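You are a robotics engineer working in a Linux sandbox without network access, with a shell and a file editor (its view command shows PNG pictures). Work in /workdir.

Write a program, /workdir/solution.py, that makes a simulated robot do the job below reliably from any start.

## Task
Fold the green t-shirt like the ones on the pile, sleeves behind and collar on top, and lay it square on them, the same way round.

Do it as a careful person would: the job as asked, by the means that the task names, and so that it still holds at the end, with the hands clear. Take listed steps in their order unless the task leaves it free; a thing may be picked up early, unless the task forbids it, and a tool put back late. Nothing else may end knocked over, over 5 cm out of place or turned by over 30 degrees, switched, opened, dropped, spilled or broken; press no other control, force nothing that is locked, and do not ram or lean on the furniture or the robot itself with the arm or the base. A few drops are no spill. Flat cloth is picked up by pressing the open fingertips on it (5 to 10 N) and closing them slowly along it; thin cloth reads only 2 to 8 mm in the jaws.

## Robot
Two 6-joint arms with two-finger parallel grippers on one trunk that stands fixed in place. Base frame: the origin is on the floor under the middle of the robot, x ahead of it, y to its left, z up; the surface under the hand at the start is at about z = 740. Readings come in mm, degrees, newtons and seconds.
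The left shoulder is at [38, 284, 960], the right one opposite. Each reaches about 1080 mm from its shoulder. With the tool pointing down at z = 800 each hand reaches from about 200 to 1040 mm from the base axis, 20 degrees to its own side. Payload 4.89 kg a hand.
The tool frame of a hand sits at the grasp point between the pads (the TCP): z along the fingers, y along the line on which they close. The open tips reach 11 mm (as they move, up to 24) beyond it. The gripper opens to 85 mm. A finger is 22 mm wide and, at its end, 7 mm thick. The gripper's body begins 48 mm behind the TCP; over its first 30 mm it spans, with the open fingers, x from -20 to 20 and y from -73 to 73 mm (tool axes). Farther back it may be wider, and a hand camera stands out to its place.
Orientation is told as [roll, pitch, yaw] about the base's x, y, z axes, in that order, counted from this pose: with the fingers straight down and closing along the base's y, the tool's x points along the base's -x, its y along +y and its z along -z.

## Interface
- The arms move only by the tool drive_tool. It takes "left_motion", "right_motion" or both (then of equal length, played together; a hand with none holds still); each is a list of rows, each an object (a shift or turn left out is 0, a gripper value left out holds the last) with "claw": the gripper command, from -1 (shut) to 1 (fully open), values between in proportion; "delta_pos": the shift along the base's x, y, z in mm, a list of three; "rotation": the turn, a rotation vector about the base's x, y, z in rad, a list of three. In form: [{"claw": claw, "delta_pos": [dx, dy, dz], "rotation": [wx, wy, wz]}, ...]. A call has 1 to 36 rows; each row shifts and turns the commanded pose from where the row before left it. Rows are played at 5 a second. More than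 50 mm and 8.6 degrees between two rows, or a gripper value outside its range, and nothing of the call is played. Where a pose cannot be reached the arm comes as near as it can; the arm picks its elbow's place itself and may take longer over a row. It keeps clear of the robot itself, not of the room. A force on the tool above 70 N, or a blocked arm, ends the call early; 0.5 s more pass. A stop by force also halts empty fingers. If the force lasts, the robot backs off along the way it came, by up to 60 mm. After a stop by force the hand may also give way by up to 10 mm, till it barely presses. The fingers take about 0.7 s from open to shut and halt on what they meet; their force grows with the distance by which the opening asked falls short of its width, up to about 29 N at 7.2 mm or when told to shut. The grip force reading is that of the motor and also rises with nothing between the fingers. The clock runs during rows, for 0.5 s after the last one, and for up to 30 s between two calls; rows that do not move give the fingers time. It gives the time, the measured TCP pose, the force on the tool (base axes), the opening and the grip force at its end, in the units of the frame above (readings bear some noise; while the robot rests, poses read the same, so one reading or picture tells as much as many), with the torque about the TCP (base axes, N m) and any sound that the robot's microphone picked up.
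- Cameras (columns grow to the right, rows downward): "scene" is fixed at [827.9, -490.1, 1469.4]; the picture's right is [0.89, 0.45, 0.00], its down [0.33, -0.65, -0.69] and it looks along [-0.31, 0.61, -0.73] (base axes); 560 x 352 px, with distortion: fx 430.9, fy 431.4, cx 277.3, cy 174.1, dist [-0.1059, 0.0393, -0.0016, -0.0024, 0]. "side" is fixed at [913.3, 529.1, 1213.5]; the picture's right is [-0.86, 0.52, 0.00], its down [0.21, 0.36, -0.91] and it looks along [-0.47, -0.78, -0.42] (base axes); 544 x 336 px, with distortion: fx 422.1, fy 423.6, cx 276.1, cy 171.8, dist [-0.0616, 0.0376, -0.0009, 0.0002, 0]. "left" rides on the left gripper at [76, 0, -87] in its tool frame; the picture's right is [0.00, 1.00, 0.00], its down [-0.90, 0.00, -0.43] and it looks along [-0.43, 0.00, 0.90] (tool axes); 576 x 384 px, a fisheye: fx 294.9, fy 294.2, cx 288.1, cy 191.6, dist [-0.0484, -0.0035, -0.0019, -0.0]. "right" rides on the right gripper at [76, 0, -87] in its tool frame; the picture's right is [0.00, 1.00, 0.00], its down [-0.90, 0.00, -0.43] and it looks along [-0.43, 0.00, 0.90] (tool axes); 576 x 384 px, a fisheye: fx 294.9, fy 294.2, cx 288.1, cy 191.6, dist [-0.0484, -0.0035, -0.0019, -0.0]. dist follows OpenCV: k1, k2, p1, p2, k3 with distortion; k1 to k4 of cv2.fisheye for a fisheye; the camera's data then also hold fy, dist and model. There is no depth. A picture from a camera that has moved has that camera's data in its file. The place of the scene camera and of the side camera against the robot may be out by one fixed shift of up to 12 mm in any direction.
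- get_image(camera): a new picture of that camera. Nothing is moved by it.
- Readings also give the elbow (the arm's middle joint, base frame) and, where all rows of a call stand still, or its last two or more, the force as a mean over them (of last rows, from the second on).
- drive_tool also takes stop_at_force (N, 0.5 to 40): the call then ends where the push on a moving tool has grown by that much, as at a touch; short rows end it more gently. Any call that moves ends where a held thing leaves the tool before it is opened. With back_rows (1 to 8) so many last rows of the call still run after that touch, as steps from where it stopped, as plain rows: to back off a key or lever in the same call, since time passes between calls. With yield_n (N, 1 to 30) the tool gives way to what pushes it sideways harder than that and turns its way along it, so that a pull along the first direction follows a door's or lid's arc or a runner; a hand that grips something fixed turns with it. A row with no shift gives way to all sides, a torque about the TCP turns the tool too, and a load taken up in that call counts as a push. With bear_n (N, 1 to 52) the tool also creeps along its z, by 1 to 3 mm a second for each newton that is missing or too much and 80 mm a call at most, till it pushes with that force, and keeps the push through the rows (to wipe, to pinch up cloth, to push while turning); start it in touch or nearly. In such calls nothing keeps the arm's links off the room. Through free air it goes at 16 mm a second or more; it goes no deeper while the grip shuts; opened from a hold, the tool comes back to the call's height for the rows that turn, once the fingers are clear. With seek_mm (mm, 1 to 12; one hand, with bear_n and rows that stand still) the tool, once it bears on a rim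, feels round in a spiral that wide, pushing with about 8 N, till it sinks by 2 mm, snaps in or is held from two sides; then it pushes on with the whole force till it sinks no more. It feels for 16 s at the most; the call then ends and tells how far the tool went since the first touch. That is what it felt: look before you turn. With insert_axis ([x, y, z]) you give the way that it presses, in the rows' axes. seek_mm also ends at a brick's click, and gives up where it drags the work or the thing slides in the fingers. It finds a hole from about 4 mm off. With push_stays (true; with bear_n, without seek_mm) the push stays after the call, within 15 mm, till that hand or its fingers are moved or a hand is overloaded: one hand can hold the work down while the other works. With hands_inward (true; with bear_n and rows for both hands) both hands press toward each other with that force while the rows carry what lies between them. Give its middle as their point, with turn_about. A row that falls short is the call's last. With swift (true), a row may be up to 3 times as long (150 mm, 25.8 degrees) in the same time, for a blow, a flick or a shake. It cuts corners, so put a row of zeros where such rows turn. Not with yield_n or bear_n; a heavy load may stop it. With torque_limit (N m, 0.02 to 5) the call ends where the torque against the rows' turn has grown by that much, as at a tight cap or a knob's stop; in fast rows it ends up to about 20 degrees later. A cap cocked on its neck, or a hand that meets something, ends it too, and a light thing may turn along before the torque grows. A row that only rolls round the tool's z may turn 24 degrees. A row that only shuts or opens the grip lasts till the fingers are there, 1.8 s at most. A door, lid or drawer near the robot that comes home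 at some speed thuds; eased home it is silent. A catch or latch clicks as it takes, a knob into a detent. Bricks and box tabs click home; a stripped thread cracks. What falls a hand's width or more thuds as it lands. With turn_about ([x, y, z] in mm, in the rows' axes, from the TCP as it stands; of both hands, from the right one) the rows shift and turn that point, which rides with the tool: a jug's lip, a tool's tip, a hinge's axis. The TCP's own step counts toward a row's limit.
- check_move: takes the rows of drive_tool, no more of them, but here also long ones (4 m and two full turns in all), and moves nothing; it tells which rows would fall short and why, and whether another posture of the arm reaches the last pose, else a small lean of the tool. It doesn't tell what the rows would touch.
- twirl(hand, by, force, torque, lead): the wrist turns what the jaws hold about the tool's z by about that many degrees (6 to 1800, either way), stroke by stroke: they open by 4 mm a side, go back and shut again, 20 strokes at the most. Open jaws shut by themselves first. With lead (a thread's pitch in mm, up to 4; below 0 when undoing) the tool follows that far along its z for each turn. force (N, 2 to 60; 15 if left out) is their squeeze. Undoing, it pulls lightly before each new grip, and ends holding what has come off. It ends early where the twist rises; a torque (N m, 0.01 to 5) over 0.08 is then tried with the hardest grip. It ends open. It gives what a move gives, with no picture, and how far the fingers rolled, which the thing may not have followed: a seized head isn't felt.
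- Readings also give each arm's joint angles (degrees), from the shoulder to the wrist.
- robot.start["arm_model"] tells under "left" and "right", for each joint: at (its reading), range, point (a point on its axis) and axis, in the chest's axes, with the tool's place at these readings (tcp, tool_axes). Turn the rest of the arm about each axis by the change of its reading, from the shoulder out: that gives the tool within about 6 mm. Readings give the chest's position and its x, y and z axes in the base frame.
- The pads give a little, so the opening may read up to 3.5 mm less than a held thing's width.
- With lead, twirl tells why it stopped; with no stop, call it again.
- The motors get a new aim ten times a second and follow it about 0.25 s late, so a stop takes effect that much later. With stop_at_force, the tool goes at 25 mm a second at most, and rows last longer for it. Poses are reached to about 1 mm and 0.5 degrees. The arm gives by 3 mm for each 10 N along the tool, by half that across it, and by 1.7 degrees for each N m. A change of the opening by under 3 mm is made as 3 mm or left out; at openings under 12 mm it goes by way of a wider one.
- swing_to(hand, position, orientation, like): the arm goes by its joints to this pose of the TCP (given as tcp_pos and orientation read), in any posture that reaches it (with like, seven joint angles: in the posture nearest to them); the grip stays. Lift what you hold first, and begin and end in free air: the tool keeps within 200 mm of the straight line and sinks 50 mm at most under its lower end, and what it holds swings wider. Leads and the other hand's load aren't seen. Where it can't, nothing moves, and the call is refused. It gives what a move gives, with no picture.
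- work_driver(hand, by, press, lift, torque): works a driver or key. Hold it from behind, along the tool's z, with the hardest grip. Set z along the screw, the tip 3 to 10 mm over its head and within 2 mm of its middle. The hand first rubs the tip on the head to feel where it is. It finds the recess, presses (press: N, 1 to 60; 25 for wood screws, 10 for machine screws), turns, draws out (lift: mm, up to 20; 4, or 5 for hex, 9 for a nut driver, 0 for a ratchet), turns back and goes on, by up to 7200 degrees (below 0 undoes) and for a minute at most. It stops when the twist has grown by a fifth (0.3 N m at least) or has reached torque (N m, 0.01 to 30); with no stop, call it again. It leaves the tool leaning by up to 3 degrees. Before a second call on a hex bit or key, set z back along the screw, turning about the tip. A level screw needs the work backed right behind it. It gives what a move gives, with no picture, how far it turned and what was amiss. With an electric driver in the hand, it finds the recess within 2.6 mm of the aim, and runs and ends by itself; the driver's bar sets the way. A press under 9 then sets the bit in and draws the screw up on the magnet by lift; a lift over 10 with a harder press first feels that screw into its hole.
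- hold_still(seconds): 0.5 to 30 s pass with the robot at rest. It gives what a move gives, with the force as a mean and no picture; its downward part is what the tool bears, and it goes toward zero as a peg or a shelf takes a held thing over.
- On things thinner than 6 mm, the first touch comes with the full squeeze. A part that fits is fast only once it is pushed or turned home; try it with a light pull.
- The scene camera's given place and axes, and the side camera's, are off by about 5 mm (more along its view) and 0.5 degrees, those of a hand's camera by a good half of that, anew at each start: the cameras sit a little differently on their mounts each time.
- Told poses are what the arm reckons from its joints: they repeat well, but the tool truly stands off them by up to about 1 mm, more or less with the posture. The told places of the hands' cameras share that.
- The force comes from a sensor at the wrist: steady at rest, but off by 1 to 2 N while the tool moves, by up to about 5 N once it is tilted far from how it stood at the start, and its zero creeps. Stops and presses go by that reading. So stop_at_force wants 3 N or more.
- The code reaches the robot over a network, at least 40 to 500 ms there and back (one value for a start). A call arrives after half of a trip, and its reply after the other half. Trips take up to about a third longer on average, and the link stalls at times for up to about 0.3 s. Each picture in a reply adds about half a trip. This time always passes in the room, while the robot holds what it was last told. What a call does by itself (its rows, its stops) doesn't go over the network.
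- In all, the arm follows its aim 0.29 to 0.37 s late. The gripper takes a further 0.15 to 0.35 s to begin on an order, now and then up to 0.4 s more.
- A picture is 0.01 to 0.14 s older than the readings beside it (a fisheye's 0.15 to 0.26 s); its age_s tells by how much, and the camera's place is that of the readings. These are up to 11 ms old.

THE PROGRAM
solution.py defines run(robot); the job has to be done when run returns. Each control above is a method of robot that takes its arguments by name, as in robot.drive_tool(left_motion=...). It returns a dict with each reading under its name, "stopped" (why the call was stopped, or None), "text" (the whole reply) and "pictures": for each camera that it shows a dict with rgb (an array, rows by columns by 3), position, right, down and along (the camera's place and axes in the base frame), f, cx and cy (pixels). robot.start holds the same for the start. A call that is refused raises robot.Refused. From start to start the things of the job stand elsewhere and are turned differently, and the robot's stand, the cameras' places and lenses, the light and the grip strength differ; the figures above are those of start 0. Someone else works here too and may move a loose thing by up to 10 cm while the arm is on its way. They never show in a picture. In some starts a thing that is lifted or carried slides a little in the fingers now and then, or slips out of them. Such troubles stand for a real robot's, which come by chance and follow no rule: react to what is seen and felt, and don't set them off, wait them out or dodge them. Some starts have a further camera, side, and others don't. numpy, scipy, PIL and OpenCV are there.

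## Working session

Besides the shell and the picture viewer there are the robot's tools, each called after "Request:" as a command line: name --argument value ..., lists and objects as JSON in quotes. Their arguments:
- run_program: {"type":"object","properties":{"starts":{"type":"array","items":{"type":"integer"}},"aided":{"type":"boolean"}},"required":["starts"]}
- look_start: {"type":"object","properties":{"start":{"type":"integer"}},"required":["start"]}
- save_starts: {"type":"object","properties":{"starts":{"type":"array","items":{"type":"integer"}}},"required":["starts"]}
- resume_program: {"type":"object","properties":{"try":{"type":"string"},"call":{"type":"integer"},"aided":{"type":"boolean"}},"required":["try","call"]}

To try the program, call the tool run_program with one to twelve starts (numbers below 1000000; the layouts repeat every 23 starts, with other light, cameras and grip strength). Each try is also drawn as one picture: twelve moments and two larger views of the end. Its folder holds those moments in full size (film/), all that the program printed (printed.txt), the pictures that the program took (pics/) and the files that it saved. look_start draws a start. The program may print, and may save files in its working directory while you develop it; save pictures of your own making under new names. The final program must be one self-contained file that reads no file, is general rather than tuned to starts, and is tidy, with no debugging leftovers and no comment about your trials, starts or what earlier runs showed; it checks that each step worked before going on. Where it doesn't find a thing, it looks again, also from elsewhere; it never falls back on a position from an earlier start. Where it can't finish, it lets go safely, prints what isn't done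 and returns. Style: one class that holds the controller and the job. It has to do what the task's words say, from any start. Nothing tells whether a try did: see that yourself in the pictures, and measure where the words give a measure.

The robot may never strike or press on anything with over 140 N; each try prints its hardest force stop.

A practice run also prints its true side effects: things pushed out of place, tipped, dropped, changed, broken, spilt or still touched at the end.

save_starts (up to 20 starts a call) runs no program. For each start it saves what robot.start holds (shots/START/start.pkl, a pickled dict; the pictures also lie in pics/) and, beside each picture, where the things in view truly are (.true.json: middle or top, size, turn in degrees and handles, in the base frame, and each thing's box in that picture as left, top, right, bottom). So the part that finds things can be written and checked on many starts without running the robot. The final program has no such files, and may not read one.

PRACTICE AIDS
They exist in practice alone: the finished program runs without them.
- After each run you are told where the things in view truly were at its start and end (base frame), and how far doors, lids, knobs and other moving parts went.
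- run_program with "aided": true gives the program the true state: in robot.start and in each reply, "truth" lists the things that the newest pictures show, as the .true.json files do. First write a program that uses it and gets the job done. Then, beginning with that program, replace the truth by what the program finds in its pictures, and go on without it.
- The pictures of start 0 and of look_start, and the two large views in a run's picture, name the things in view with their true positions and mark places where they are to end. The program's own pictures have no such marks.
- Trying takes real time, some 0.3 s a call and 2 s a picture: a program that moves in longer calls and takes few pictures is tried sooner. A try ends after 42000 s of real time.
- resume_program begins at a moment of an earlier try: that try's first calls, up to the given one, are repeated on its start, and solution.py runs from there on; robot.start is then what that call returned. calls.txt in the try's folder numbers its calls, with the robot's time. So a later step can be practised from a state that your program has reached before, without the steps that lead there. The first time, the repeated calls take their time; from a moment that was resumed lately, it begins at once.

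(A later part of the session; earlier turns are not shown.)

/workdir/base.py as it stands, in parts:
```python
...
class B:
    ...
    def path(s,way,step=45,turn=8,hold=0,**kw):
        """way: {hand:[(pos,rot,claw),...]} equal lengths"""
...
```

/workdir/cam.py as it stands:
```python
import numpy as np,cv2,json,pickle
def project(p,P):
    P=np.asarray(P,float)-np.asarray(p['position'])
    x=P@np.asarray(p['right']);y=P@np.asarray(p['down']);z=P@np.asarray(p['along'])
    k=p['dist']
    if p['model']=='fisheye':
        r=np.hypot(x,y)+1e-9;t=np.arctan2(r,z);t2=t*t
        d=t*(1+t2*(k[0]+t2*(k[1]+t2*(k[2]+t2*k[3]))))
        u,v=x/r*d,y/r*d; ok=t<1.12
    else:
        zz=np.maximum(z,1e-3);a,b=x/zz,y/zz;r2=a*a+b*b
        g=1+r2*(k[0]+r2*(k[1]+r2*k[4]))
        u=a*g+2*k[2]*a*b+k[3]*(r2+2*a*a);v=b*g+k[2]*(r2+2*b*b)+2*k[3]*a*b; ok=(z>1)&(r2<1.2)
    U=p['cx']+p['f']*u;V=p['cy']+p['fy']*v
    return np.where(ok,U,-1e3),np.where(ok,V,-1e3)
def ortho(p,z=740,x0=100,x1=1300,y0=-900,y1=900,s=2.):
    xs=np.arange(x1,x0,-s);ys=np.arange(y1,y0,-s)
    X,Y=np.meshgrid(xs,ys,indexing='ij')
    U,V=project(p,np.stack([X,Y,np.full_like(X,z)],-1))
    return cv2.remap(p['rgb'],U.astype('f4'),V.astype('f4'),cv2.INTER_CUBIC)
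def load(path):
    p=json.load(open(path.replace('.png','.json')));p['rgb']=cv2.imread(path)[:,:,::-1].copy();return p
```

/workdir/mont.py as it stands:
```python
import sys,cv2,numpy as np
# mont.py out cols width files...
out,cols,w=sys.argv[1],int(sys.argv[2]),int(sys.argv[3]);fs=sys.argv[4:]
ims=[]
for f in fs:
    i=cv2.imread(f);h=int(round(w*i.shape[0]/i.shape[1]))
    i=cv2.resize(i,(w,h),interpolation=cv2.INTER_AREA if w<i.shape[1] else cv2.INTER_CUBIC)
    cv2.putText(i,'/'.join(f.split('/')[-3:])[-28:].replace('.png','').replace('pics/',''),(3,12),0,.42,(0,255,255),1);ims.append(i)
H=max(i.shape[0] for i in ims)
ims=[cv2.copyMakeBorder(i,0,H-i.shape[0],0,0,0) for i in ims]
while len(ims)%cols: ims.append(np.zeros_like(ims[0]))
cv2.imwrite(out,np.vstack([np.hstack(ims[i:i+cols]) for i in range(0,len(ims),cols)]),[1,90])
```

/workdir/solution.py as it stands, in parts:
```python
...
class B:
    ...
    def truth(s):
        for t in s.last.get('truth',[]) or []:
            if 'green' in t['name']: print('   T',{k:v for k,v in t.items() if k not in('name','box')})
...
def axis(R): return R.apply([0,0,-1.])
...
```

```bash
cd /workdir; ls runs/004_start11/pics | grep png | tr '\n' ' '; cat runs/004_start11/printed.txt | head -48 | cut -c1-330 | sed "s/'corners.*'top_z/ top/"
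```

```text
000_left.png 000_right.png 000_scene.png 000_side.png 005_right.png 006_scene.png 009_right.png 010_scene.png 014_right.png 016_scene.png 017_side.png 018_left.png 022_left.png 023_scene.png 026_left.png 027_scene.png 031_left.png 033_scene.png 034_side.png 035_right.png 041_left.png 042_right.png 043_scene.png 047_left.png 048_right.png 051_scene.png 052_side.png 053_left.png 059_left.png 060_right.png 061_scene.png epoch 1798662759.44583
down t 3.2 stop None |l [511.2, 104.0, 789.6] [0.0, 0.0, 0.0] F[-0.2, -0.4, 1.1] gap 51.2 g0.0 |r [559.4, -289.6, 1050.6] [0.0, 0.0, -0.1] F[-0.2, -0.1, -0.1] gap 85.2 g0.1
grab t 5.6 stop None |l [511.6, 104.4, 789.8] [0.1, 0.0, 0.0] F[-0.2, -0.1, 2.7] gap 8.8 g41.9 |r [559.5, -289.5, 1050.5] [0.0, 0.0, -0.1] F[-0.2, 0.2, 0.1] gap 85.2 g0.0
   wall 214
hang t 10.0 stop None |l [539.6, 129.6, 1289.9] [-0.4, -49.8, -17.8] F[-0.8, -3.5, 1.9] gap 8.5 g41.2 |r [407.2, -146.5, 999.8] [-0.4, -55.0, 39.1] F[-0.1, -0.5, 0.3] gap 85.2 g0.1
   wall 435
   T {'centre': [588.0, 112.0, 1215.0],  top': 1316.0, 'own_corners': [[580.0, 49.0, 1063.0], [654.0, 108.0, 1076.0], [570.0, 129.0, 1171.0], [656.0, 79.0, 1212.0]], 'lies_open': 0.11, 'neck': [605.0, 175.0, 1165.0]}
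lowest 0 [ 580.   49. 1063.]
tip laid t 16.3 stop None |l [539.2, 329.8, 781.5] [-0.8, -50.3, -17.7] F[-0.3, -5.4, 9.1] gap 8.8 g42.2 |r [540.1, -70.0, 929.8] [0.2, -0.1, 90.0] F[0.0, 0.1, -0.4] gap 85.2 g0.1
   wall 629
   T {'centre': [577.0, 256.0, 761.0],  top': 814.0, 'own_corners': [[507.0, 80.0, 746.0], [665.0, 115.0, 744.0], [555.0, 245.0, 747.0], [660.0, 244.0, 741.0]], 'lies_open': 0.25, 'neck': [601.0, 251.0, 742.0]}
above t 19.8 stop None |l [539.0, 329.9, 781.2] [-0.7, -50.3, -17.7] F[-0.6, -5.3, 8.6] gap 8.8 g42.1 |r [509.8, 105.9, 769.1] [-0.1, -0.1, 89.9] F[-0.4, 0.2, 2.2] gap 38.0 g0.2
pinch t 24.6 stop None |l [539.0, 329.9, 781.2] [-0.8, -50.3, -17.8] F[-0.8, -5.2, 8.8] gap 8.8 g41.7 |r [511.2, 104.9, 769.3] [-0.5, -0.1, 89.8] F[1.1, 0.0, 7.0] gap 2.5 g41.7
   wall 884
level t 29.1 stop None |l [541.0, 223.3, 1088.0] [0.6, -39.7, -18.2] F[-0.9, -2.8, 1.6] gap 8.5 g41.6 |r [538.8, 36.7, 1086.8] [0.2, -39.6, 39.4] F[-0.2, -0.4, 0.5] gap 2.5 g41.3
   wall 1016
   T {'centre': [574.0, 183.0, 1022.0],  top': 1109.0, 'own_corners': [[523.0, 34.0, 1062.0], [621.0, 167.0, 854.0], [562.0, 206.0, 969.0], [636.0, 189.0, 975.0]], 'lies_open': 0.15, 'neck': [587.0, 243.0, 954.0]}
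release t 32.9 stop None |l [541.1, 223.4, 1087.9] [0.5, -39.7, -18.0] F[-0.8, -2.6, 1.9] gap 64.5 g0.1 |r [538.9, 36.8, 1087.3] [0.2, -39.5, 39.4] F[-0.3, -0.4, 0.7] gap 2.5 g41.9
hang2 t 35.0 stop None |l [415.8, 322.4, 1020.4] [0.5, -51.3, -18.4] F[-0.4, -3.3, 2.3] gap 85.2 g0.1 |r [540.5, 116.5, 1329.7] [0.2, -53.1, 38.8] F[-0.6, -0.4, 0.3] gap 2.5 g41.9
   wall 1133
   T {'centre': [563.0, 138.0, 1077.0],  top': 1340.0, 'own_corners': [[529.0, 119.0, 1302.0], [619.0, 109.0, 1050.0], [592.0, 110.0, 848.0], [579.0, 104.0, 1040.0]], 'lies_open': 0.1, 'neck': [524.0, 179.0, 928.0]}
lowest 2 [592. 110. 848.]
tip laid t 41.5 stop None |l [540.4, 330.4, 928.6] [-0.2, -0.2, -90.1] F[0.1, -0.2, 0.8] gap 85.2 g0.0 |r [540.8, -69.5, 1019.0] [0.2, -53.1, 38.8] F[-0.1, 0.1, 1.2] gap 2.5 g41.8
   wall 1227
   T {'centre': [580.0, 46.0, 810.0],  top': 1029.0, 'own_corners': [[530.0, -67.0, 992.0], [576.0, -81.0, 742.0], [606.0, 190.0, 741.0], [617.0, -1.0, 741.0]], 'lies_open': 0.24, 'neck': [514.0, 156.0, 759.0]}
above t 45.2 stop None |l [599.7, 165.2, 769.0] [-0.1, -0.1, -90.0] F[-0.1, -0.2, 1.6] gap 38.5 g0.2 |r [540.7, -69.6, 1019.0] [0.2, -53.1, 38.8] F[0.6, -0.9, 0.2] gap 2.5 g41.8
pinch t 53.8 stop None |l [600.4, 165.5, 768.1] [0.0, -0.3, -90.1] F[-0.5, -0.5, 7.3] gap 8.8 g13.1 |r [540.6, -69.5, 1019.0] [0.2, -53.1, 38.8] F[0.4, -0.5, 0.6] gap 2.5 g41.7
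   wall 1483
level t 58.7 stop None |l [539.6, 359.4, 1088.1] [-0.2, -0.2, -90.1] F[0.0, -3.7, -0.4] gap 8.5 g11.9 |r [540.0, -98.9, 1089.8] [0.2, 0.0, 89.9] F[-0.2, 3.6, -0.4] gap 2.5 g41.8
   wall 1590
   T {'centre': [538.0, 186.0, 1037.0],  top': 1090.0, 'own_corners': [[529.0, -121.0, 1080.0], [546.0, 130.0, 891.0], [539.0, 386.0, 1059.0], [563.0, 193.0, 965.0]], 'lies_open': 0.18, 'neck': [511.0, 329.0, 990.0]}
laid t 65.6 stop None |l [321.3, 359.6, 792.1] [0.2, -0.1, -89.6] F[0.0, -3.4, 0.3] gap 8.5 g11.8 |r [290.5, -99.4, 784.4] [-0.1, 0.1, 90.0] F[1.0, 3.3, 0.4] gap 2.5 g41.7
   wall 1747
look t 71.5 stop None |l [350.0, 300.2, 1149.4] [0.3, 0.1, -0.3] F[-0.2, -0.6, -0.1] gap 84.8 g0.0 |r [350.0, -39.3, 1150.3] [0.0, -0.2, -0.3] F[0.2, -0.4, -0.6] gap 85.2 g0.2
   wall 1796
   T {'centre': [325.0, 173.0, 752.0],  top': 777.0, 'own_corners': [[282.0, -115.0, 743.0], [469.0, 119.0, 752.0], [319.0, 357.0, 745.0], [409.0, 179.0, 753.0]], 'lies_open': 0.38, 'neck': [364.0, 314.0, 742.0]}
hem 299.5413160150032 270.397435594162
above t 78.0 stop None |l [444.8, 128.5, 768.4] [-0.1, -0.1, -128.6] F[0.0, -0.5, 0.4] gap 38.5 g0.0 |r [284.9, -90.9, 766.9] [-0.2, 0.3, 51.5] F[-0.5, -0.5, 0.8] gap 38.8 g0.0
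pinch t 82.8 stop None |l [445.3, 128.4, 766.4] [-0.2, -0.3, -128.5] F[-0.7, 0.4, 6.0] gap 3.2 g36.3 |r [285.8, -90.4, 766.0] [0.2, -0.2, 51.5] F[0.3, 0.7, 4.6] gap 4.0 g41.7
   wall 1919
   T {'centre': [331.0, 167.0, 752.0],  top': 775.0, 'own_corners': [[270.0, -109.0, 744.0], [462.0, 128.0, 745.0], [318.0, 352.0, 745.0], [418.0, 169.0, 756.0]], 'lies_open': 0.38, 'neck': [365.0, 311.0, 742.0]}
hem hang t 88.2 stop None |l [499.4, 265.7, 1217.2] [0.1, 0.0, -89.9] F[0.1, -0.7, 0.2] gap 3.2 g36.5 |r [499.7, -5.9, 1216.8] [-0.6, 0.4, 90.0] F[-0.4, -0.8, -0.6] gap 4.0 g42.1
   wall 2046
   T {'centre': [494.0, 142.0, 1006.0],  top': 1217.0, 'own_corners': [[499.0, -30.0, 1195.0], [516.0, 267.0, 1186.0], [510.0, 289.0, 868.0], [494.0, -12.0, 881.0]], 'lies_open': 0.13, 'neck': [508.0, 150.0, 808.0]}
laid t 95.2 stop None |l [740.1, 264.0, 780.5] [0.0, 0.2, -90.0] F[-0.2, -0.3, 1.4] gap 3.2 g36.2 |r [740.3, -4.8, 780.8] [-0.6, 0.3, 90.0] F[-0.4, -0.2, -0.3] gap 4.0 g41.6
   wall 2203
look t 101.3 stop None |l [440.2, 280.2, 1199.1] [-0.1, -0.2, 0.1] F[0.1, -0.6, 0.6] gap 84.8 g0.0 |r [440.3, -20.7, 1199.3] [0.3, -0.1, -0.2] F[0.0, 0.2, 0.6] gap 85.2 g0.0
   wall 2245
```

```bash
cd /workdir; P=runs/004_start11/pics; python3 mont.py tmp/a.jpg 3 520 $P/005_right.png $P/009_right.png $P/022_left.png $P/026_left.png $P/033_scene.png $P/034_side.png $P/041_left.png $P/042_right.png $P/047_left.png $P/051_scene.png $P/052_side.png $P/053_left.png; python3 - <<'E'
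from cam import *
P='runs/004_start11/pics/'
o=[ortho(load(P+f),x0=200,x1=900,y0=-200,y1=500,s=1.)[:,:,::-1] for f in('059_left.png','060_right.png')]
cv2.imwrite('tmp/b.jpg',np.hstack(o))
E
```

```text
(no output)
```

View /workdir/tmp/a.jpg

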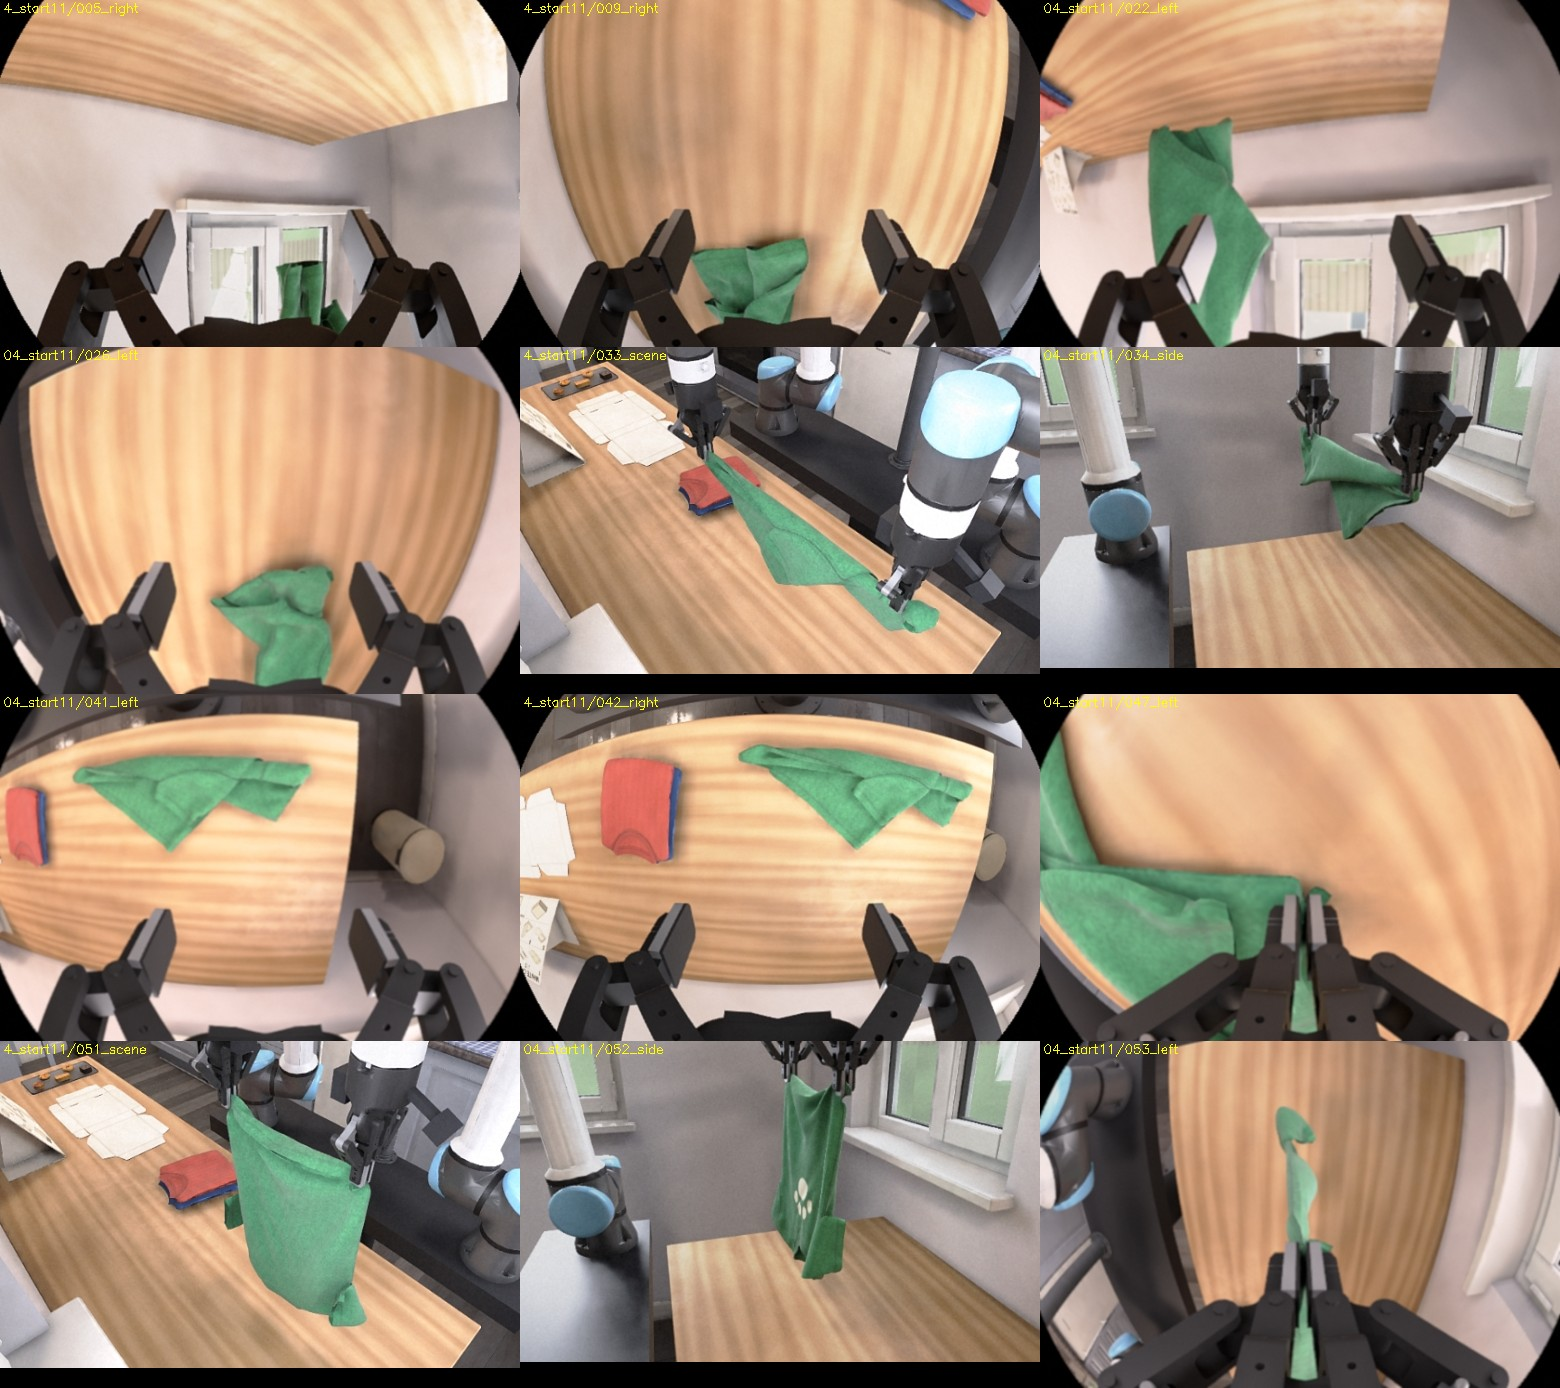

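View /workdir/tmp/b.jpg

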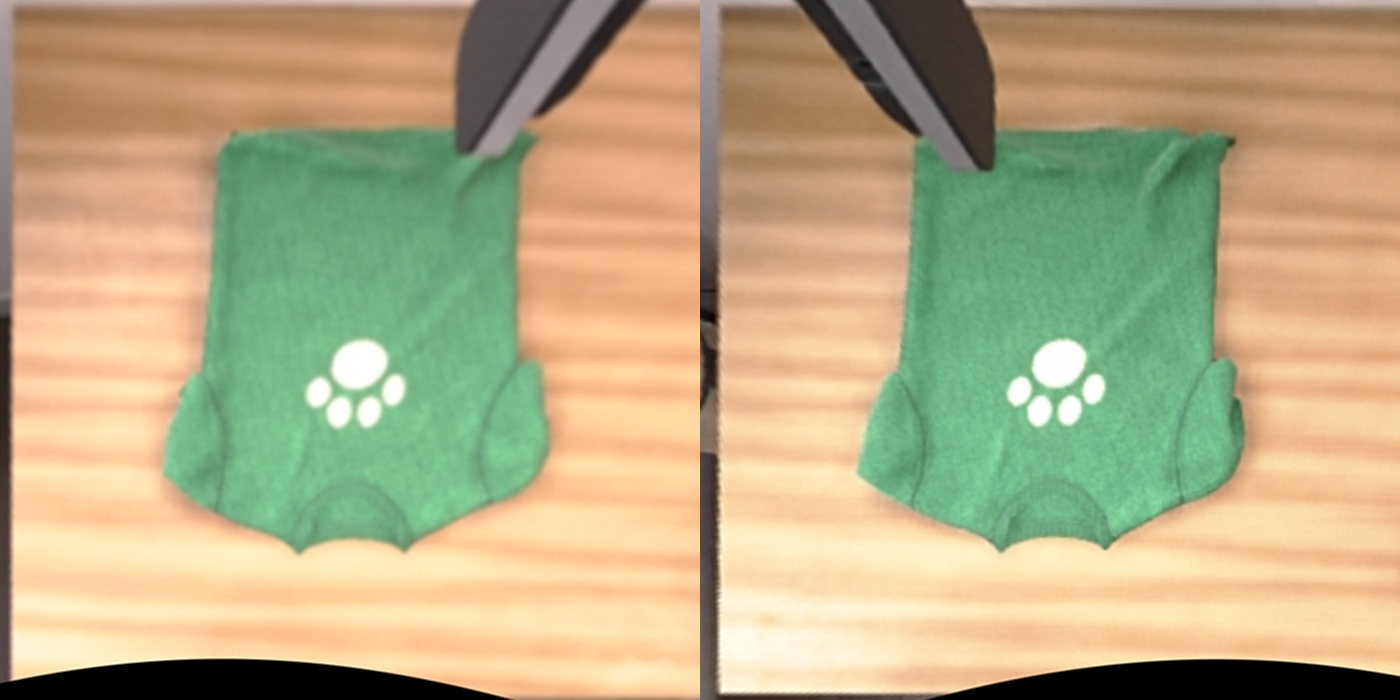

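```bash
cd /workdir
cat > tmp/t.py <<'E'
import sys;sys.path.insert(0,'.')
from cam import *
out={}
for s in range(23):
    d=pickle.load(open(f'shots/{s}/start.pkl','rb'))
    acc=0
    for c in('left','right','scene'):
        o=ortho(d['pictures'][c],s=4.,x0=100,x1=1300,y0=-1000,y1=1000).astype(float)+1
        acc=acc+((((o[...,0]-o[...,2])/(o[...,0]+o[...,2])>.15)&(o[...,0]>70))|(o[...,1]>240))
    m=cv2.morphologyEx((acc>0).astype('u1'),cv2.MORPH_OPEN,np.ones((5,5)))
    n,l,st,_=cv2.connectedComponentsWithStats(m);m=l==1+np.argmax(st[1:,4])
    r=m.sum(1);r=np.where(r>.3*r.max())[0];cc=m.sum(0);cc=np.where(cc>.4*cc.max())[0]
    th={}
    for c in ['scene','left','right','side']:
        for t in json.load(open(f'shots/{s}/pics/000_{c}.true.json'))['things']: th[t['name']]=t
    p=th['folded red t-shirt'];g=th['green t-shirt']
    far,near,left=1300-4*r[0],1300-4*r[-1],1000-4*cc[0]
    out[s]=dict(near=int(far-688 if abs(far-near-688)>20 else near),left=int(left),pile=p['centre'][:2],yaw=p['yaw']+90,heap=g['centre'][:2])
    print(s,near,far,out[s],'free',left-p['centre'][1],[d['pictures'][c]['f'] for c in d['pictures']])
json.dump(out,open('tmp/stands.json','w'))
E
python3 tmp/t.py
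```

```text
0 452 1140 {'near': 452, 'left': 388, 'pile': [620.0, -420.0], 'yaw': 7.0, 'heap': [764.0, -17.0]} free 808.0 [430.9, 294.9, 294.9, 422.1]
1 400 1084 {'near': 400, 'left': 392, 'pile': [582.0, -309.0], 'yaw': -14.0, 'heap': [687.0, -9.0]} free 701.0 [430.9, 294.9, 294.9, 422.1]
2 448 1148 {'near': 448, 'left': 300, 'pile': [764.0, -506.0], 'yaw': -15.0, 'heap': [771.0, -96.0]} free 806.0 [430.9, 294.9, 294.9, 422.1]
3 496 1176 {'near': 496, 'left': 684, 'pile': [804.0, -118.0], 'yaw': 7.0, 'heap': [758.0, 242.0]} free 802.0 [430.9, 294.9, 294.9, 422.1]
4 200 896 {'near': 200, 'left': 488, 'pile': [490.0, -348.0], 'yaw': -6.0, 'heap': [498.0, 144.0]} free 836.0 [430.9, 294.9, 294.9, 422.1]
5 496 1196 {'near': 496, 'left': 396, 'pile': [750.0, -385.0], 'yaw': -12.0, 'heap': [801.0, -78.0]} free 781.0 [430.9, 294.9, 294.9, 422.1]
6 496 1200 {'near': 496, 'left': 332, 'pile': [808.0, -502.0], 'yaw': 26.0, 'heap': [737.0, -37.0]} free 834.0 [430.9, 294.9, 294.9, 422.1]
7 492 1204 {'near': 516, 'left': 412, 'pile': [722.0, -378.0], 'yaw': -11.0, 'heap': [780.0, -71.0]} free 790.0 [430.9, 294.9, 294.9, 422.1]
8 500 1200 {'near': 500, 'left': 448, 'pile': [790.0, -412.0], 'yaw': 13.0, 'heap': [707.0, 47.0]} free 860.0 [430.9, 294.9, 294.9, 422.1]
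9 448 1148 {'near': 448, 'left': 436, 'pile': [775.0, -289.0], 'yaw': 30.0, 'heap': [761.0, 63.0]} free 725.0 [430.9, 294.9, 294.9, 422.1]
10 440 1140 {'near': 440, 'left': 444, 'pile': [642.0, -418.0], 'yaw': 9.0, 'heap': [747.0, 74.0]} free 862.0 [430.9, 294.9, 294.9, 422.1]
11 220 896 {'near': 220, 'left': 488, 'pile': [373.0, -338.0], 'yaw': -13.0, 'heap': [512.0, 104.0]} free 826.0 [430.9, 294.9, 294.9, 422.1]
12 500 1192 {'near': 500, 'left': 436, 'pile': [822.0, -339.0], 'yaw': -26.0, 'heap': [823.0, -26.0]} free 775.0 [430.9, 294.9, 294.9, 422.1]
13 396 1100 {'near': 396, 'left': 352, 'pile': [721.0, -354.0], 'yaw': -25.0, 'heap': [746.0, -29.0]} free 706.0 [430.9, 294.9, 294.9, 422.1]
14 256 948 {'near': 256, 'left': 360, 'pile': [473.0, -546.0], 'yaw': 23.0, 'heap': [499.0, -75.0]} free 906.0 [430.9, 294.9, 294.9, 422.1]
15 260 940 {'near': 260, 'left': 344, 'pile': [488.0, -490.0], 'yaw': -27.0, 'heap': [535.0, -119.0]} free 834.0 [430.9, 294.9, 294.9, 422.1]
16 396 1100 {'near': 396, 'left': 384, 'pile': [613.0, -367.0], 'yaw': -17.0, 'heap': [744.0, -60.0]} free 751.0 [430.9, 294.9, 294.9, 422.1]
17 312 992 {'near': 312, 'left': 384, 'pile': [494.0, -376.0], 'yaw': 25.0, 'heap': [615.0, -71.0]} free 760.0 [412.1, 294.9, 294.9, 422.1]
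18 340 888 {'near': 200, 'left': 380, 'pile': [531.0, -366.0], 'yaw': 3.0, 'heap': [506.0, -83.0]} free 746.0 [430.9, 294.9, 294.9, 422.1]
19 400 1092 {'near': 400, 'left': 436, 'pile': [730.0, -425.0], 'yaw': 3.0, 'heap': [720.0, 63.0]} free 861.0 [430.9, 294.9, 294.9, 422.1]
20 304 988 {'near': 304, 'left': 788, 'pile': [590.0, 20.0], 'yaw': 15.0, 'heap': [583.0, 400.0]} free 768.0 [430.9, 294.9, 294.9, 422.1]
21 216 904 {'near': 216, 'left': 388, 'pile': [547.0, -320.0], 'yaw': 6.0, 'heap': [517.0, -80.0]} free 708.0 [430.9, 294.9, 294.9, 422.1]
22 204 900 {'near': 204, 'left': 384, 'pile': [483.0, -488.0], 'yaw': -31.0, 'heap': [481.0, -69.0]} free 872.0 [430.9, 294.9, 294.9, 422.1]
```

```bash
cd /workdir
cat > kin.py <<'E'
import numpy as np
from scipy.spatial.transform import Rotation as Rot
SIDE={'left':1.,'right':-1.}
def unit(a): a=np.radians(a);return np.array([np.cos(a),np.sin(a)])
def axes(P):
    P=np.atleast_2d(P)
    lean=Rot.from_rotvec(np.c_[-P[:,5],P[:,4],0*P[:,0]],degrees=True)
    R=(lean*Rot.from_rotvec(np.c_[0*P[:,:2],P[:,3]],degrees=True)).as_matrix()
    return -R[:,:,0],R[:,:,1],-R[:,:,2]
def arm(hand,P):
    P=np.atleast_2d(P);s=SIDE[hand];x,y,z=axes(P)
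    tcp=P[:,:3]-24*z;W=tcp-242*z;S=np.array([60,420*s,960.]);d=W-S
    rho=np.hypot(d[:,0],d[:,1]);phi=np.arctan2(d[:,1],d[:,0])+s*np.arcsin(np.minimum(134/rho,1))
    e=np.c_[np.cos(phi),np.sin(phi),0*phi];n=np.c_[-np.sin(phi),np.cos(phi),0*phi]
    a=np.cross(z,n);a/=np.linalg.norm(a,axis=1)[:,None]
    w2=W-100*a;w1=w2+127*s*n
    r=((w2-S)*e).sum(1);h=w2[:,2]-960;D=np.hypot(r,h)
    up=np.arctan2(h,r)+np.arccos(np.clip((425**2+D*D-392**2)/(850*D),-1,1))
    el=S+425*(np.cos(up)[:,None]*e+np.sin(up)[:,None]*[0,0,1])-7*s*n
    roll=np.degrees(np.arctan2((a*y).sum(1),-(a*x).sum(1)))
    pts=[(el,65),(el-131*s*n,65)]+[(el+(w1-el)*k,45) for k in(.2,.4,.6,.8,1)]+[(w1+30*s*n,45),((w1+w2)/2,45),(w2,48),(w2-25*a,45),((w2+W)/2,45),(W-20*z,47),(W+40*z,45),(W+100*z,42),(W+155*z,40),
         (tcp-50*z+45*y,26),(tcp-50*z-45*y,26),(tcp,26),(tcp+84*x-103*z,33)]
    slack=np.minimum.reduce([800-D,r-170,(165-abs(roll))*3])
    return np.stack([p for p,_ in pts],1),np.array([q for _,q in pts],float),slack
def gap(A,B,rad):
    d=np.linalg.norm(A[:,None,:,None]-B[None,:,None,:],axis=-1)-rad[:,None]-rad[None,:]
    return d.min((2,3))
E
cat > tmp/f.py <<'E'
import sys,json;sys.path.insert(0,'.')
from kin import *
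st=json.load(open('tmp/stands.json'))
def cands(p,z,close,pinch):
    out=[]
    for dy in((0,-30,30) if pinch else (0,)):
        y0=(close-90+dy+90)%180-90
        for y in(y0,y0-180*np.sign(y0+1e-6)):
            if abs(y)>140: continue
            if pinch: L=[l*unit(y) for l in(0,-15,15,-30,30)]
            else: L=[np.zeros(2)]+[l*unit(a) for l in(20,40) for a in range(0,360,60)]
            for l in L: out.append([p[0],p[1],z,y,l[0],l[1],abs(dy)*.4+np.hypot(*l)])
    return np.array(out)
def cost(S,pl,pr,z,close,pinch):
    r={}
    for h,p in(('left',pl),('right',pr)):
        c=cands(p,z,close,pinch);b,rad,sl=arm(h,c[:,:6])
        ok=(sl>0)&((b[:,:,0]+rad).max(1)<S['near']+700-40)
        if not ok.any(): return 999
        r[h]=(c[ok],b[ok])
    g=gap(r['left'][1].astype('f4'),r['right'][1].astype('f4'),rad)
    c=r['left'][0][:,6][:,None]+r['right'][0][:,6][None]
    return np.where(g>25,c,999).min()
def op(S,pairs,close):
    return min(max(cost(S,*(pq if k else pq[::-1]),z,close,pin) for pq,z,pin in pairs) for k in(0,1))
for s in map(str,(0,1,2,3,5,9,12,11,13,20,21,14)):
    S=st[s];line=[]
    pc=np.array(S['pile']);pu=unit(S['yaw']);pv=unit(S['yaw']+90)
    for th in range(-180,180,30):
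        u=unit(th);v=unit(th+90)
        O=np.array([a*u+b*k*v for a,b in[(0,154),(120,154),(240,154),(235,200),(320,245),(375,135),(420,54)] for k in(1,-1)])
        best=(9999,)
        for dx in(0,60):
          x=max(S['near']+8-O[:,0].min()+dx,0 if S['near']>350 else 480-210*u[0])
          y0=next(y for y in range(-700,900,10) if (lambda q:(q[:,1]>pc[1]).all() and (np.maximum(abs((q-pc)@pu)-115,abs((q-pc)@pv)-105)>30).all())(O+[x,y]))
          y0=max(y0,-210*u[1]-30)
          for dy in(0,60):
            o=np.array([x,y0+dy])
            if (O+o)[:,1].max()>S['left']-8: continue
            W=lambda a,b:o+a*u+b*v
            cs=[op(S,[((W(20,k*135),W(290,k*200)),740,1),((W(20,k*45),W(290,k*-20)),760,0)],th+90) for k in(1,-1)]
            cs.append(op(S,[((W(385,70),W(385,-70)),740,1),((W(10,70),W(10,-70)),770,0)],th))
            lay=[max(cost(S,W(a,k*135),W(a,-k*135),z,th,0) for a,z in((450,1160),(20,750))) for k in(1,-1)]
            t=max(cs)+min(lay)
            if t<best[0]: best=(t,[int(c) for c in cs+lay])
        line.append(f"{th}:{'-' if best[0]>5000 else ','.join('x' if c>900 else str(c) for c in best[1])}")
    print(s,S['near'],' '.join(line),flush=True)
E
time python3 tmp/f.py
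```

```text
0 452 -180:15,0,0,x,0 -150:15,0,20,x,20 -120:27,0,40,x,40 -90:0,0,57,x,40 -60:42,0,42,x,x -30:27,0,27,x,x 0:0,0,0,80,x 30:0,27,42,x,x 60:0,42,42,x,x 90:0,15,57,x,40 120:0,27,40,80,40 150:0,15,20,x,20
1 400 -180:0,15,0,80,0 -150:0,0,20,40,20 -120:0,0,40,80,40 -90:0,0,40,40,20 -60:42,0,27,40,80 -30:20,0,0,60,x 0:0,0,0,40,x 30:0,15,42,x,x 60:0,0,42,x,x 90:0,0,40,x,40 120:0,27,40,x,20 150:0,15,0,60,0
2 448 -180:0,0,0,x,0 -150:15,0,20,x,20 -120:27,0,40,x,40 -90:15,0,40,x,40 -60:42,0,42,x,x -30:27,0,42,x,x 0:0,0,0,80,x 30:0,27,42,x,x 60:0,42,42,x,x 90:0,15,40,x,40 120:0,27,40,80,40 150:0,15,20,x,20
3 496 -180:20,42,40,x,20 -150:0,27,x,x,x -120:44,20,x,x,x -90:x,20,40,40,x -60:x,20,40,60,x -30:x,30,29,x,x 0:27,0,x,x,x 30:0,15,x,x,x 60:0,14,x,x,x 90:0,69,60,x,80 120:20,x,40,x,40 150:20,x,20,x,20
5 496 -180:20,20,40,x,0 -150:27,0,40,x,40 -120:42,0,40,80,x -90:27,0,60,x,40 -60:x,0,42,x,x -30:54,20,84,x,x 0:0,0,0,80,x 30:0,42,x,x,x 60:0,x,42,x,x 90:0,42,57,x,40 120:0,x,60,x,40 150:0,42,40,x,20
9 448 -180:0,0,0,x,0 -150:15,0,40,x,20 -120:0,0,60,40,x -90:15,0,40,x,40 -60:x,0,42,x,80 -30:42,20,0,60,x 0:0,0,15,60,x 30:0,20,x,x,x 60:0,27,42,x,x 90:0,0,40,x,60 120:0,42,40,x,20 150:0,x,0,x,0
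12 500 -180:20,20,40,x,0 -150:27,0,x,x,40 -120:42,0,x,80,x -90:42,0,57,x,x -60:x,0,60,x,x -30:54,20,84,x,x 0:0,0,15,80,x 30:0,42,x,x,x 60:0,42,x,x,x 90:0,42,57,x,40 120:0,x,60,x,40 150:0,x,20,x,20
11 220 -180:0,0,0,x,0 -150:0,0,0,40,0 -120:0,0,27,40,0 -90:0,0,30,20,0 -60:0,0,20,20,20 -30:0,0,0,20,x 0:0,0,0,0,x 30:0,0,0,20,x 60:0,0,20,40,40 90:0,0,27,40,0 120:0,0,27,20,0 150:0,0,0,40,0
13 396 -180:0,0,0,x,0 -150:0,0,20,40,20 -120:0,0,40,80,20 -90:0,0,40,40,20 -60:42,0,27,40,80 -30:20,0,0,60,x 0:0,0,0,40,x 30:0,20,27,x,x 60:0,0,42,x,60 90:0,0,40,40,20 120:0,27,40,x,20 150:0,15,0,60,0
20 304 -180:0,x,27,x,20 -150:20,42,x,x,x -120:0,0,x,x,x -90:42,0,x,x,x -60:x,20,40,20,x -30:x,30,20,60,x 0:x,0,30,x,x 30:0,0,x,x,x 60:0,0,x,x,x 90:15,0,x,x,x 120:0,x,42,x,x 150:20,x,30,x,40
21 216 -180:0,0,0,x,0 -150:0,0,0,40,0 -120:0,0,27,20,0 -90:0,0,30,20,0 -60:0,0,20,20,20 -30:0,0,0,0,x 0:0,0,0,0,x 30:0,0,0,20,x 60:0,0,20,40,40 90:0,0,27,40,0 120:0,0,27,40,0 150:0,0,0,40,0
14 256 -180:0,0,0,x,0 -150:0,0,0,40,0 -120:0,0,27,40,0 -90:0,0,27,40,0 -60:0,0,20,20,60 -30:0,0,0,20,x 0:0,0,0,0,x 30:0,0,0,20,x 60:0,0,20,20,60 90:0,0,27,40,0 120:0,0,27,40,0 150:0,0,0,40,0
real	0m47.916s
user	0m45.762s
sys	0m2.033s
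```

```bash
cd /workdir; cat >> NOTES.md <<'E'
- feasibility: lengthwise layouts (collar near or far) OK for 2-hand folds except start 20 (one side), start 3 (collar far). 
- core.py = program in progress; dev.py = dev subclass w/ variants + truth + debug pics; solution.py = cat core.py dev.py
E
cat > core.py <<'E'
"""Unfolds a crumpled t-shirt, folds it like those on the pile and lays it on them.

Lengths are in mm and angles in degrees, in the base frame. A hand pose is
[x, y, z, yaw, lean_x, lean_y]: the place of the shut fingertips, the turn about the
vertical, and how far the hand leans from the vertical toward +x and +y.
"""
import itertools

import cv2
import numpy as np
from scipy import ndimage, optimize
from scipy.spatial.transform import Rotation

TABLE = 740.0
TIP = 24.0
SIDE = {"left": 1.0, "right": -1.0}
HANDS = tuple(SIDE)
CELL = 2.0
GRID_X = np.arange(100.0, 1300.0, CELL)
GRID_Y = np.arange(-900.0, 1000.0, CELL)
GRID = np.stack(np.meshgrid(GRID_X, GRID_Y, indexing="ij"), -1)


class Setback(Exception):
    """A step did not work out."""


def unit(degrees):
    return np.array([np.cos(np.radians(degrees)), np.sin(np.radians(degrees))])


def heading(vector):
    return float(np.degrees(np.arctan2(vector[1], vector[0])))


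def wrap(degrees, period=360.0):
    return (degrees + period / 2) % period - period / 2


def claw_for(opening):
    return float(np.clip(opening / 42.6 - 1, -1, 1))


def place_of(cells):
    """Base x, y of (row, column) cells of the top view."""
    return np.asarray(cells, float) * CELL + [GRID_X[0], GRID_Y[0]]


def sample(image, points):
    """Values of a top view at base x, y points."""
    cells = (np.asarray(points, float) - [GRID_X[0], GRID_Y[0]]) / CELL
    return ndimage.map_coordinates(image, np.moveaxis(cells, -1, 0).reshape(2, -1), order=1,
                                   mode="nearest").reshape(cells.shape[:-1])


def largest(mask):
    count, labels, stats, _ = cv2.connectedComponentsWithStats(mask.astype(np.uint8))
    return labels == 1 + np.argmax(stats[1:, cv2.CC_STAT_AREA]) if count > 1 else mask.astype(bool)


def outline_of(mask):
    """Anticlockwise outline of a blob, with points about 2 mm apart."""
    contours, _ = cv2.findContours(mask.astype(np.uint8), cv2.RETR_EXTERNAL, cv2.CHAIN_APPROX_NONE)
    line = place_of(max(contours, key=len)[:, 0, ::-1])
    if cv2.contourArea(line.astype(np.float32), True) < 0:
        line = line[::-1]
    line = ndimage.gaussian_filter1d(line, 1.0, axis=0, mode="wrap")
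    line = np.vstack([line, line[:1]])
    run = np.r_[0, np.cumsum(np.linalg.norm(np.diff(line, axis=0), axis=1))]
    at = np.arange(0, run[-1], 2.0)
    return np.c_[np.interp(at, run, line[:, 0]), np.interp(at, run, line[:, 1])]


def depth_of(mask):
    """Distance from a blob's outline: positive inside, negative outside."""
    mask = mask.astype(np.uint8)
    inside = cv2.distanceTransform(mask, cv2.DIST_L2, cv2.DIST_MASK_PRECISE)
    outside = cv2.distanceTransform(1 - mask, cv2.DIST_L2, cv2.DIST_MASK_PRECISE)
    return CELL * np.where(mask, inside - 0.5, 0.5 - outside)


def to_base(frame, along, across=0.0):
    """A frame is [x, y, heading]; its first axis points to the collar."""
    return frame[:2] + np.multiply.outer(along, unit(frame[2])) + np.multiply.outer(across, unit(frame[2] + 90))


def to_frame(frame, points):
    return (points - frame[:2]) @ np.c_[unit(frame[2]), unit(frame[2] + 90)]


def pixels_of(picture, points):
    """Where base points show in a hand camera's picture, and their angle off its axis."""
    rays = points - np.asarray(picture["position"])
    x, y, z = (rays @ np.asarray(picture[axis]) for axis in ("right", "down", "along"))
    radius = np.hypot(x, y) + 1e-9
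    angle = np.arctan2(radius, z)
    scale = angle * np.polyval([*picture["dist"][3::-1], 1.0], angle ** 2) / radius
    return picture["cx"] + picture["f"] * x * scale, picture["cy"] + picture["fy"] * y * scale, angle


def free_of_fingers(picture, opening):
    """The part of a hand camera's picture that the gripper leaves free."""
    rows, columns = np.indices(picture["rgb"].shape[:2])
    side = np.abs(columns - picture["cx"]) / picture["f"]
    down = (rows - picture["cy"]) / picture["fy"]
    free = down < 0.115
    if opening > 80:
        free |= down < np.interp(side, [0, 0.18, 0.27, 0.28, 0.42, 0.55, 0.75, 0.9],
                                 [0.53, 0.53, 0.45, 0.115, 0.115, 0.29, 0.33, 0.6])
    return free


def top_view(picture, height):
    """A picture laid out on the level plane at a height: its colours and how far to trust each cell."""
    points = np.dstack([GRID, np.full(GRID.shape[:2], height)])
    column, row, angle = pixels_of(picture, points)
    column, row = column.astype(np.float32), row.astype(np.float32)
    colours = cv2.remap(picture["rgb"], column, row, cv2.INTER_LINEAR).astype(np.float32)
    free = cv2.remap(free_of_fingers(picture, picture["opening"]).astype(np.float32), column, row, cv2.INTER_LINEAR)
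    rays = points - np.asarray(picture["position"])
    steep = np.abs(rays[..., 2]) / np.linalg.norm(rays, axis=-1)
    return colours, ((free > 0.99) & (angle < 1.0)) * steep ** 12


def greenness(colours):
    red, green, blue = np.moveaxis(colours, -1, 0)
    return np.clip(0.5 + 4 * ((green - np.maximum(red, blue)) / (green + red + 20) - 0.035), 0, 1)


def redness(colours):
    red, green, blue = np.moveaxis(colours, -1, 0)
    return np.clip(0.5 + 4 * ((red + blue - 2 * green) / (red + green + 20) - 0.15), 0, 1) * (red > 1.3 * blue)


def blend(pictures, height, measure):
    """A measure of colour in the top view, merged from several pictures, and the cells that were seen."""
    views = [top_view(picture, height) for picture in pictures]
    weight = sum(trust for _, trust in views)
    return sum(measure(colours) * trust for colours, trust in views) / np.maximum(weight, 1e-12), weight > 0


def turn_of(poses):
    poses = np.atleast_2d(poses)
    zero = np.zeros(len(poses))
    return (Rotation.from_rotvec(np.c_[-poses[:, 5], poses[:, 4], zero], degrees=True)
            * Rotation.from_rotvec(np.c_[zero, zero, poses[:, 3]], degrees=True))


def arm_balls(hand, poses):
    """Balls that cover the arm at each pose, their radii, and how far each pose is within reach."""
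    poses, side = np.atleast_2d(poses), SIDE[hand]
    axes = turn_of(poses).as_matrix()
    x, y, z = -axes[:, :, 0], axes[:, :, 1], -axes[:, :, 2]
    shoulder = np.array([60.0, 420.0 * side, 960.0])
    tcp = poses[:, :3] - TIP * z
    wrist = tcp - 242 * z
    offset = wrist - shoulder
    swing = np.arctan2(offset[:, 1], offset[:, 0]) + side * np.arcsin(
        np.minimum(134 / np.hypot(offset[:, 0], offset[:, 1]), 1))
    ahead = np.c_[np.cos(swing), np.sin(swing), 0 * swing]
    outward = side * np.c_[-np.sin(swing), np.cos(swing), 0 * swing]
    link = side * np.cross(z, outward)
    link /= np.linalg.norm(link, axis=1, keepdims=True)
    knuckle = wrist - 100 * link
    cuff = knuckle + 127 * outward
    run, rise = ((knuckle - shoulder) * ahead).sum(1), knuckle[:, 2] - shoulder[2]
    stretch = np.hypot(run, rise)
    raised = np.arctan2(rise, run) + np.arccos(np.clip((425 ** 2 + stretch ** 2 - 392 ** 2) / (850 * stretch), -1, 1))
    elbow = shoulder + 425 * (np.cos(raised)[:, None] * ahead + np.outer(np.sin(raised), [0, 0, 1]))
    roll = np.degrees(np.arctan2((link * y).sum(1), -(link * x).sum(1)))
    balls = [(elbow, 65), (elbow - 135 * outward, 65)]
    balls += [(elbow + (cuff - elbow) * part, 45) for part in (0.2, 0.4, 0.6, 0.8, 1.0)]
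    balls += [((cuff + knuckle) / 2, 45), (knuckle - 15 * link, 50), ((knuckle + wrist) / 2, 45),
              (wrist - 20 * z, 47), (wrist + 40 * z, 45), (wrist + 100 * z, 42), (wrist + 155 * z, 40),
              (tcp - 50 * z + 45 * y, 26), (tcp - 50 * z - 45 * y, 26), (tcp, 24), (tcp + 84 * x - 103 * z, 33)]
    slack = np.minimum.reduce([802 - stretch, run - 150, 3 * (165 - np.abs(roll))])
    return (np.stack([centre for centre, _ in balls], 1).astype(np.float32),
            np.array([radius for _, radius in balls], np.float32), slack)


def room_between(left, right, radii):
    """Least distance between two sets of arm balls, broadcast over their leading axes."""
    apart = np.linalg.norm(left[..., :, None, :] - right[..., None, :, :], axis=-1)
    return (apart - radii[:, None] - radii[None, :]).min((-2, -1))


class ShirtFolder:
    """The controller and the job."""

    OPENING = 34.0
    PRESS = 7.0
    ROOM = 25.0
    # Half the flat shirt's outline without sleeves, from the middle of the hem, in body widths.
    BODY = np.array([[0, 0], [0, 0.5], [0.78, 0.5], [1.215, 0.44], [1.36, 0.175], [1.31, 0.09], [1.305, 0]])

    def __init__(self, robot):
        self.robot = robot
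        self.state = robot.start
        self.near, self.far, self.left_edge = 200.0, 880.0, 300.0
        self.pile = self.pile_size = self.pile_top = None
        self.pictures = []

    def note(self, text, **shown):
        print(f"{self.state['t']:.0f} s: {text}")

    # ---- Motion

    def pose(self, hand):
        turn = Rotation.from_euler("xyz", self.state[f"{hand}_orientation"], degrees=True)
        up = turn.apply([0, 0, 1.0])
        lean = up[:2] * np.degrees(np.arccos(min(up[2], 1.0))) / max(np.hypot(*up[:2]), 1e-9)
        yaw = (turn_of([0, 0, 0, 0, *lean]).inv() * turn).as_rotvec(degrees=True)[0, 2]
        return np.r_[np.array(self.state[f"{hand}_tcp_pos"]) - TIP * up, yaw, lean]

    def holds(self, hand):
        return 0.7 < self.state[f"{hand}_finger_gap"] < 28

    def drive(self, rows, **options):
        for first in range(0, len(next(iter(rows.values()))), 36):
            self.state = self.robot.drive_tool(
                **{f"{hand}_motion": motion[first:first + 36] for hand, motion in rows.items()}, **options)
            if self.state["stopped"]:
                return False
        return True

    def move(self, tracks, openings=None, step=48.0, rest=0, **options):
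        """Takes each hand through its poses, all in step. Openings, one a pose, are reached on the way."""
        last = {hand: self.pose(hand) for hand in tracks}
        last_opening = {hand: self.state[f"{hand}_finger_gap"] for hand in tracks}
        rows = {hand: [] for hand in tracks}
        for index, goals in enumerate(zip(*tracks.values())):
            goals = dict(zip(tracks, np.array(goals, float)))
            turns = {hand: np.linalg.norm(goal[3:] - last[hand][3:]) for hand, goal in goals.items()}
            count = int(np.ceil(max(max((np.linalg.norm(goal[:3] - last[hand][:3]) + 0.42 * turns[hand]) / step,
                                        turns[hand] / 8.2, 1e-3) for hand, goal in goals.items())))
            for hand, goal in goals.items():
                poses = np.linspace(last[hand], goal, count + 1)
                turn = turn_of(poses)
                shifts = np.diff(poses[:, :3] + turn.apply([0, 0, TIP]), axis=0)
                for number, (shift, rotation) in enumerate(zip(shifts, (turn[1:] * turn[:-1].inv()).as_rotvec())):
                    rows[hand].append({"delta_pos": shift.tolist(), "rotation": rotation.tolist()})
                    if openings is not None and openings[index] is not None:
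                        rows[hand][-1]["claw"] = claw_for(
                            np.interp(number + 1, [0, count], [last_opening[hand], openings[index]]))
                last[hand] = goal
                if openings is not None and openings[index] is not None:
                    last_opening[hand] = openings[index]
        for motion in rows.values():
            motion += [{"delta_pos": [0, 0, 0]}] * rest
        if not self.drive(rows, **options):
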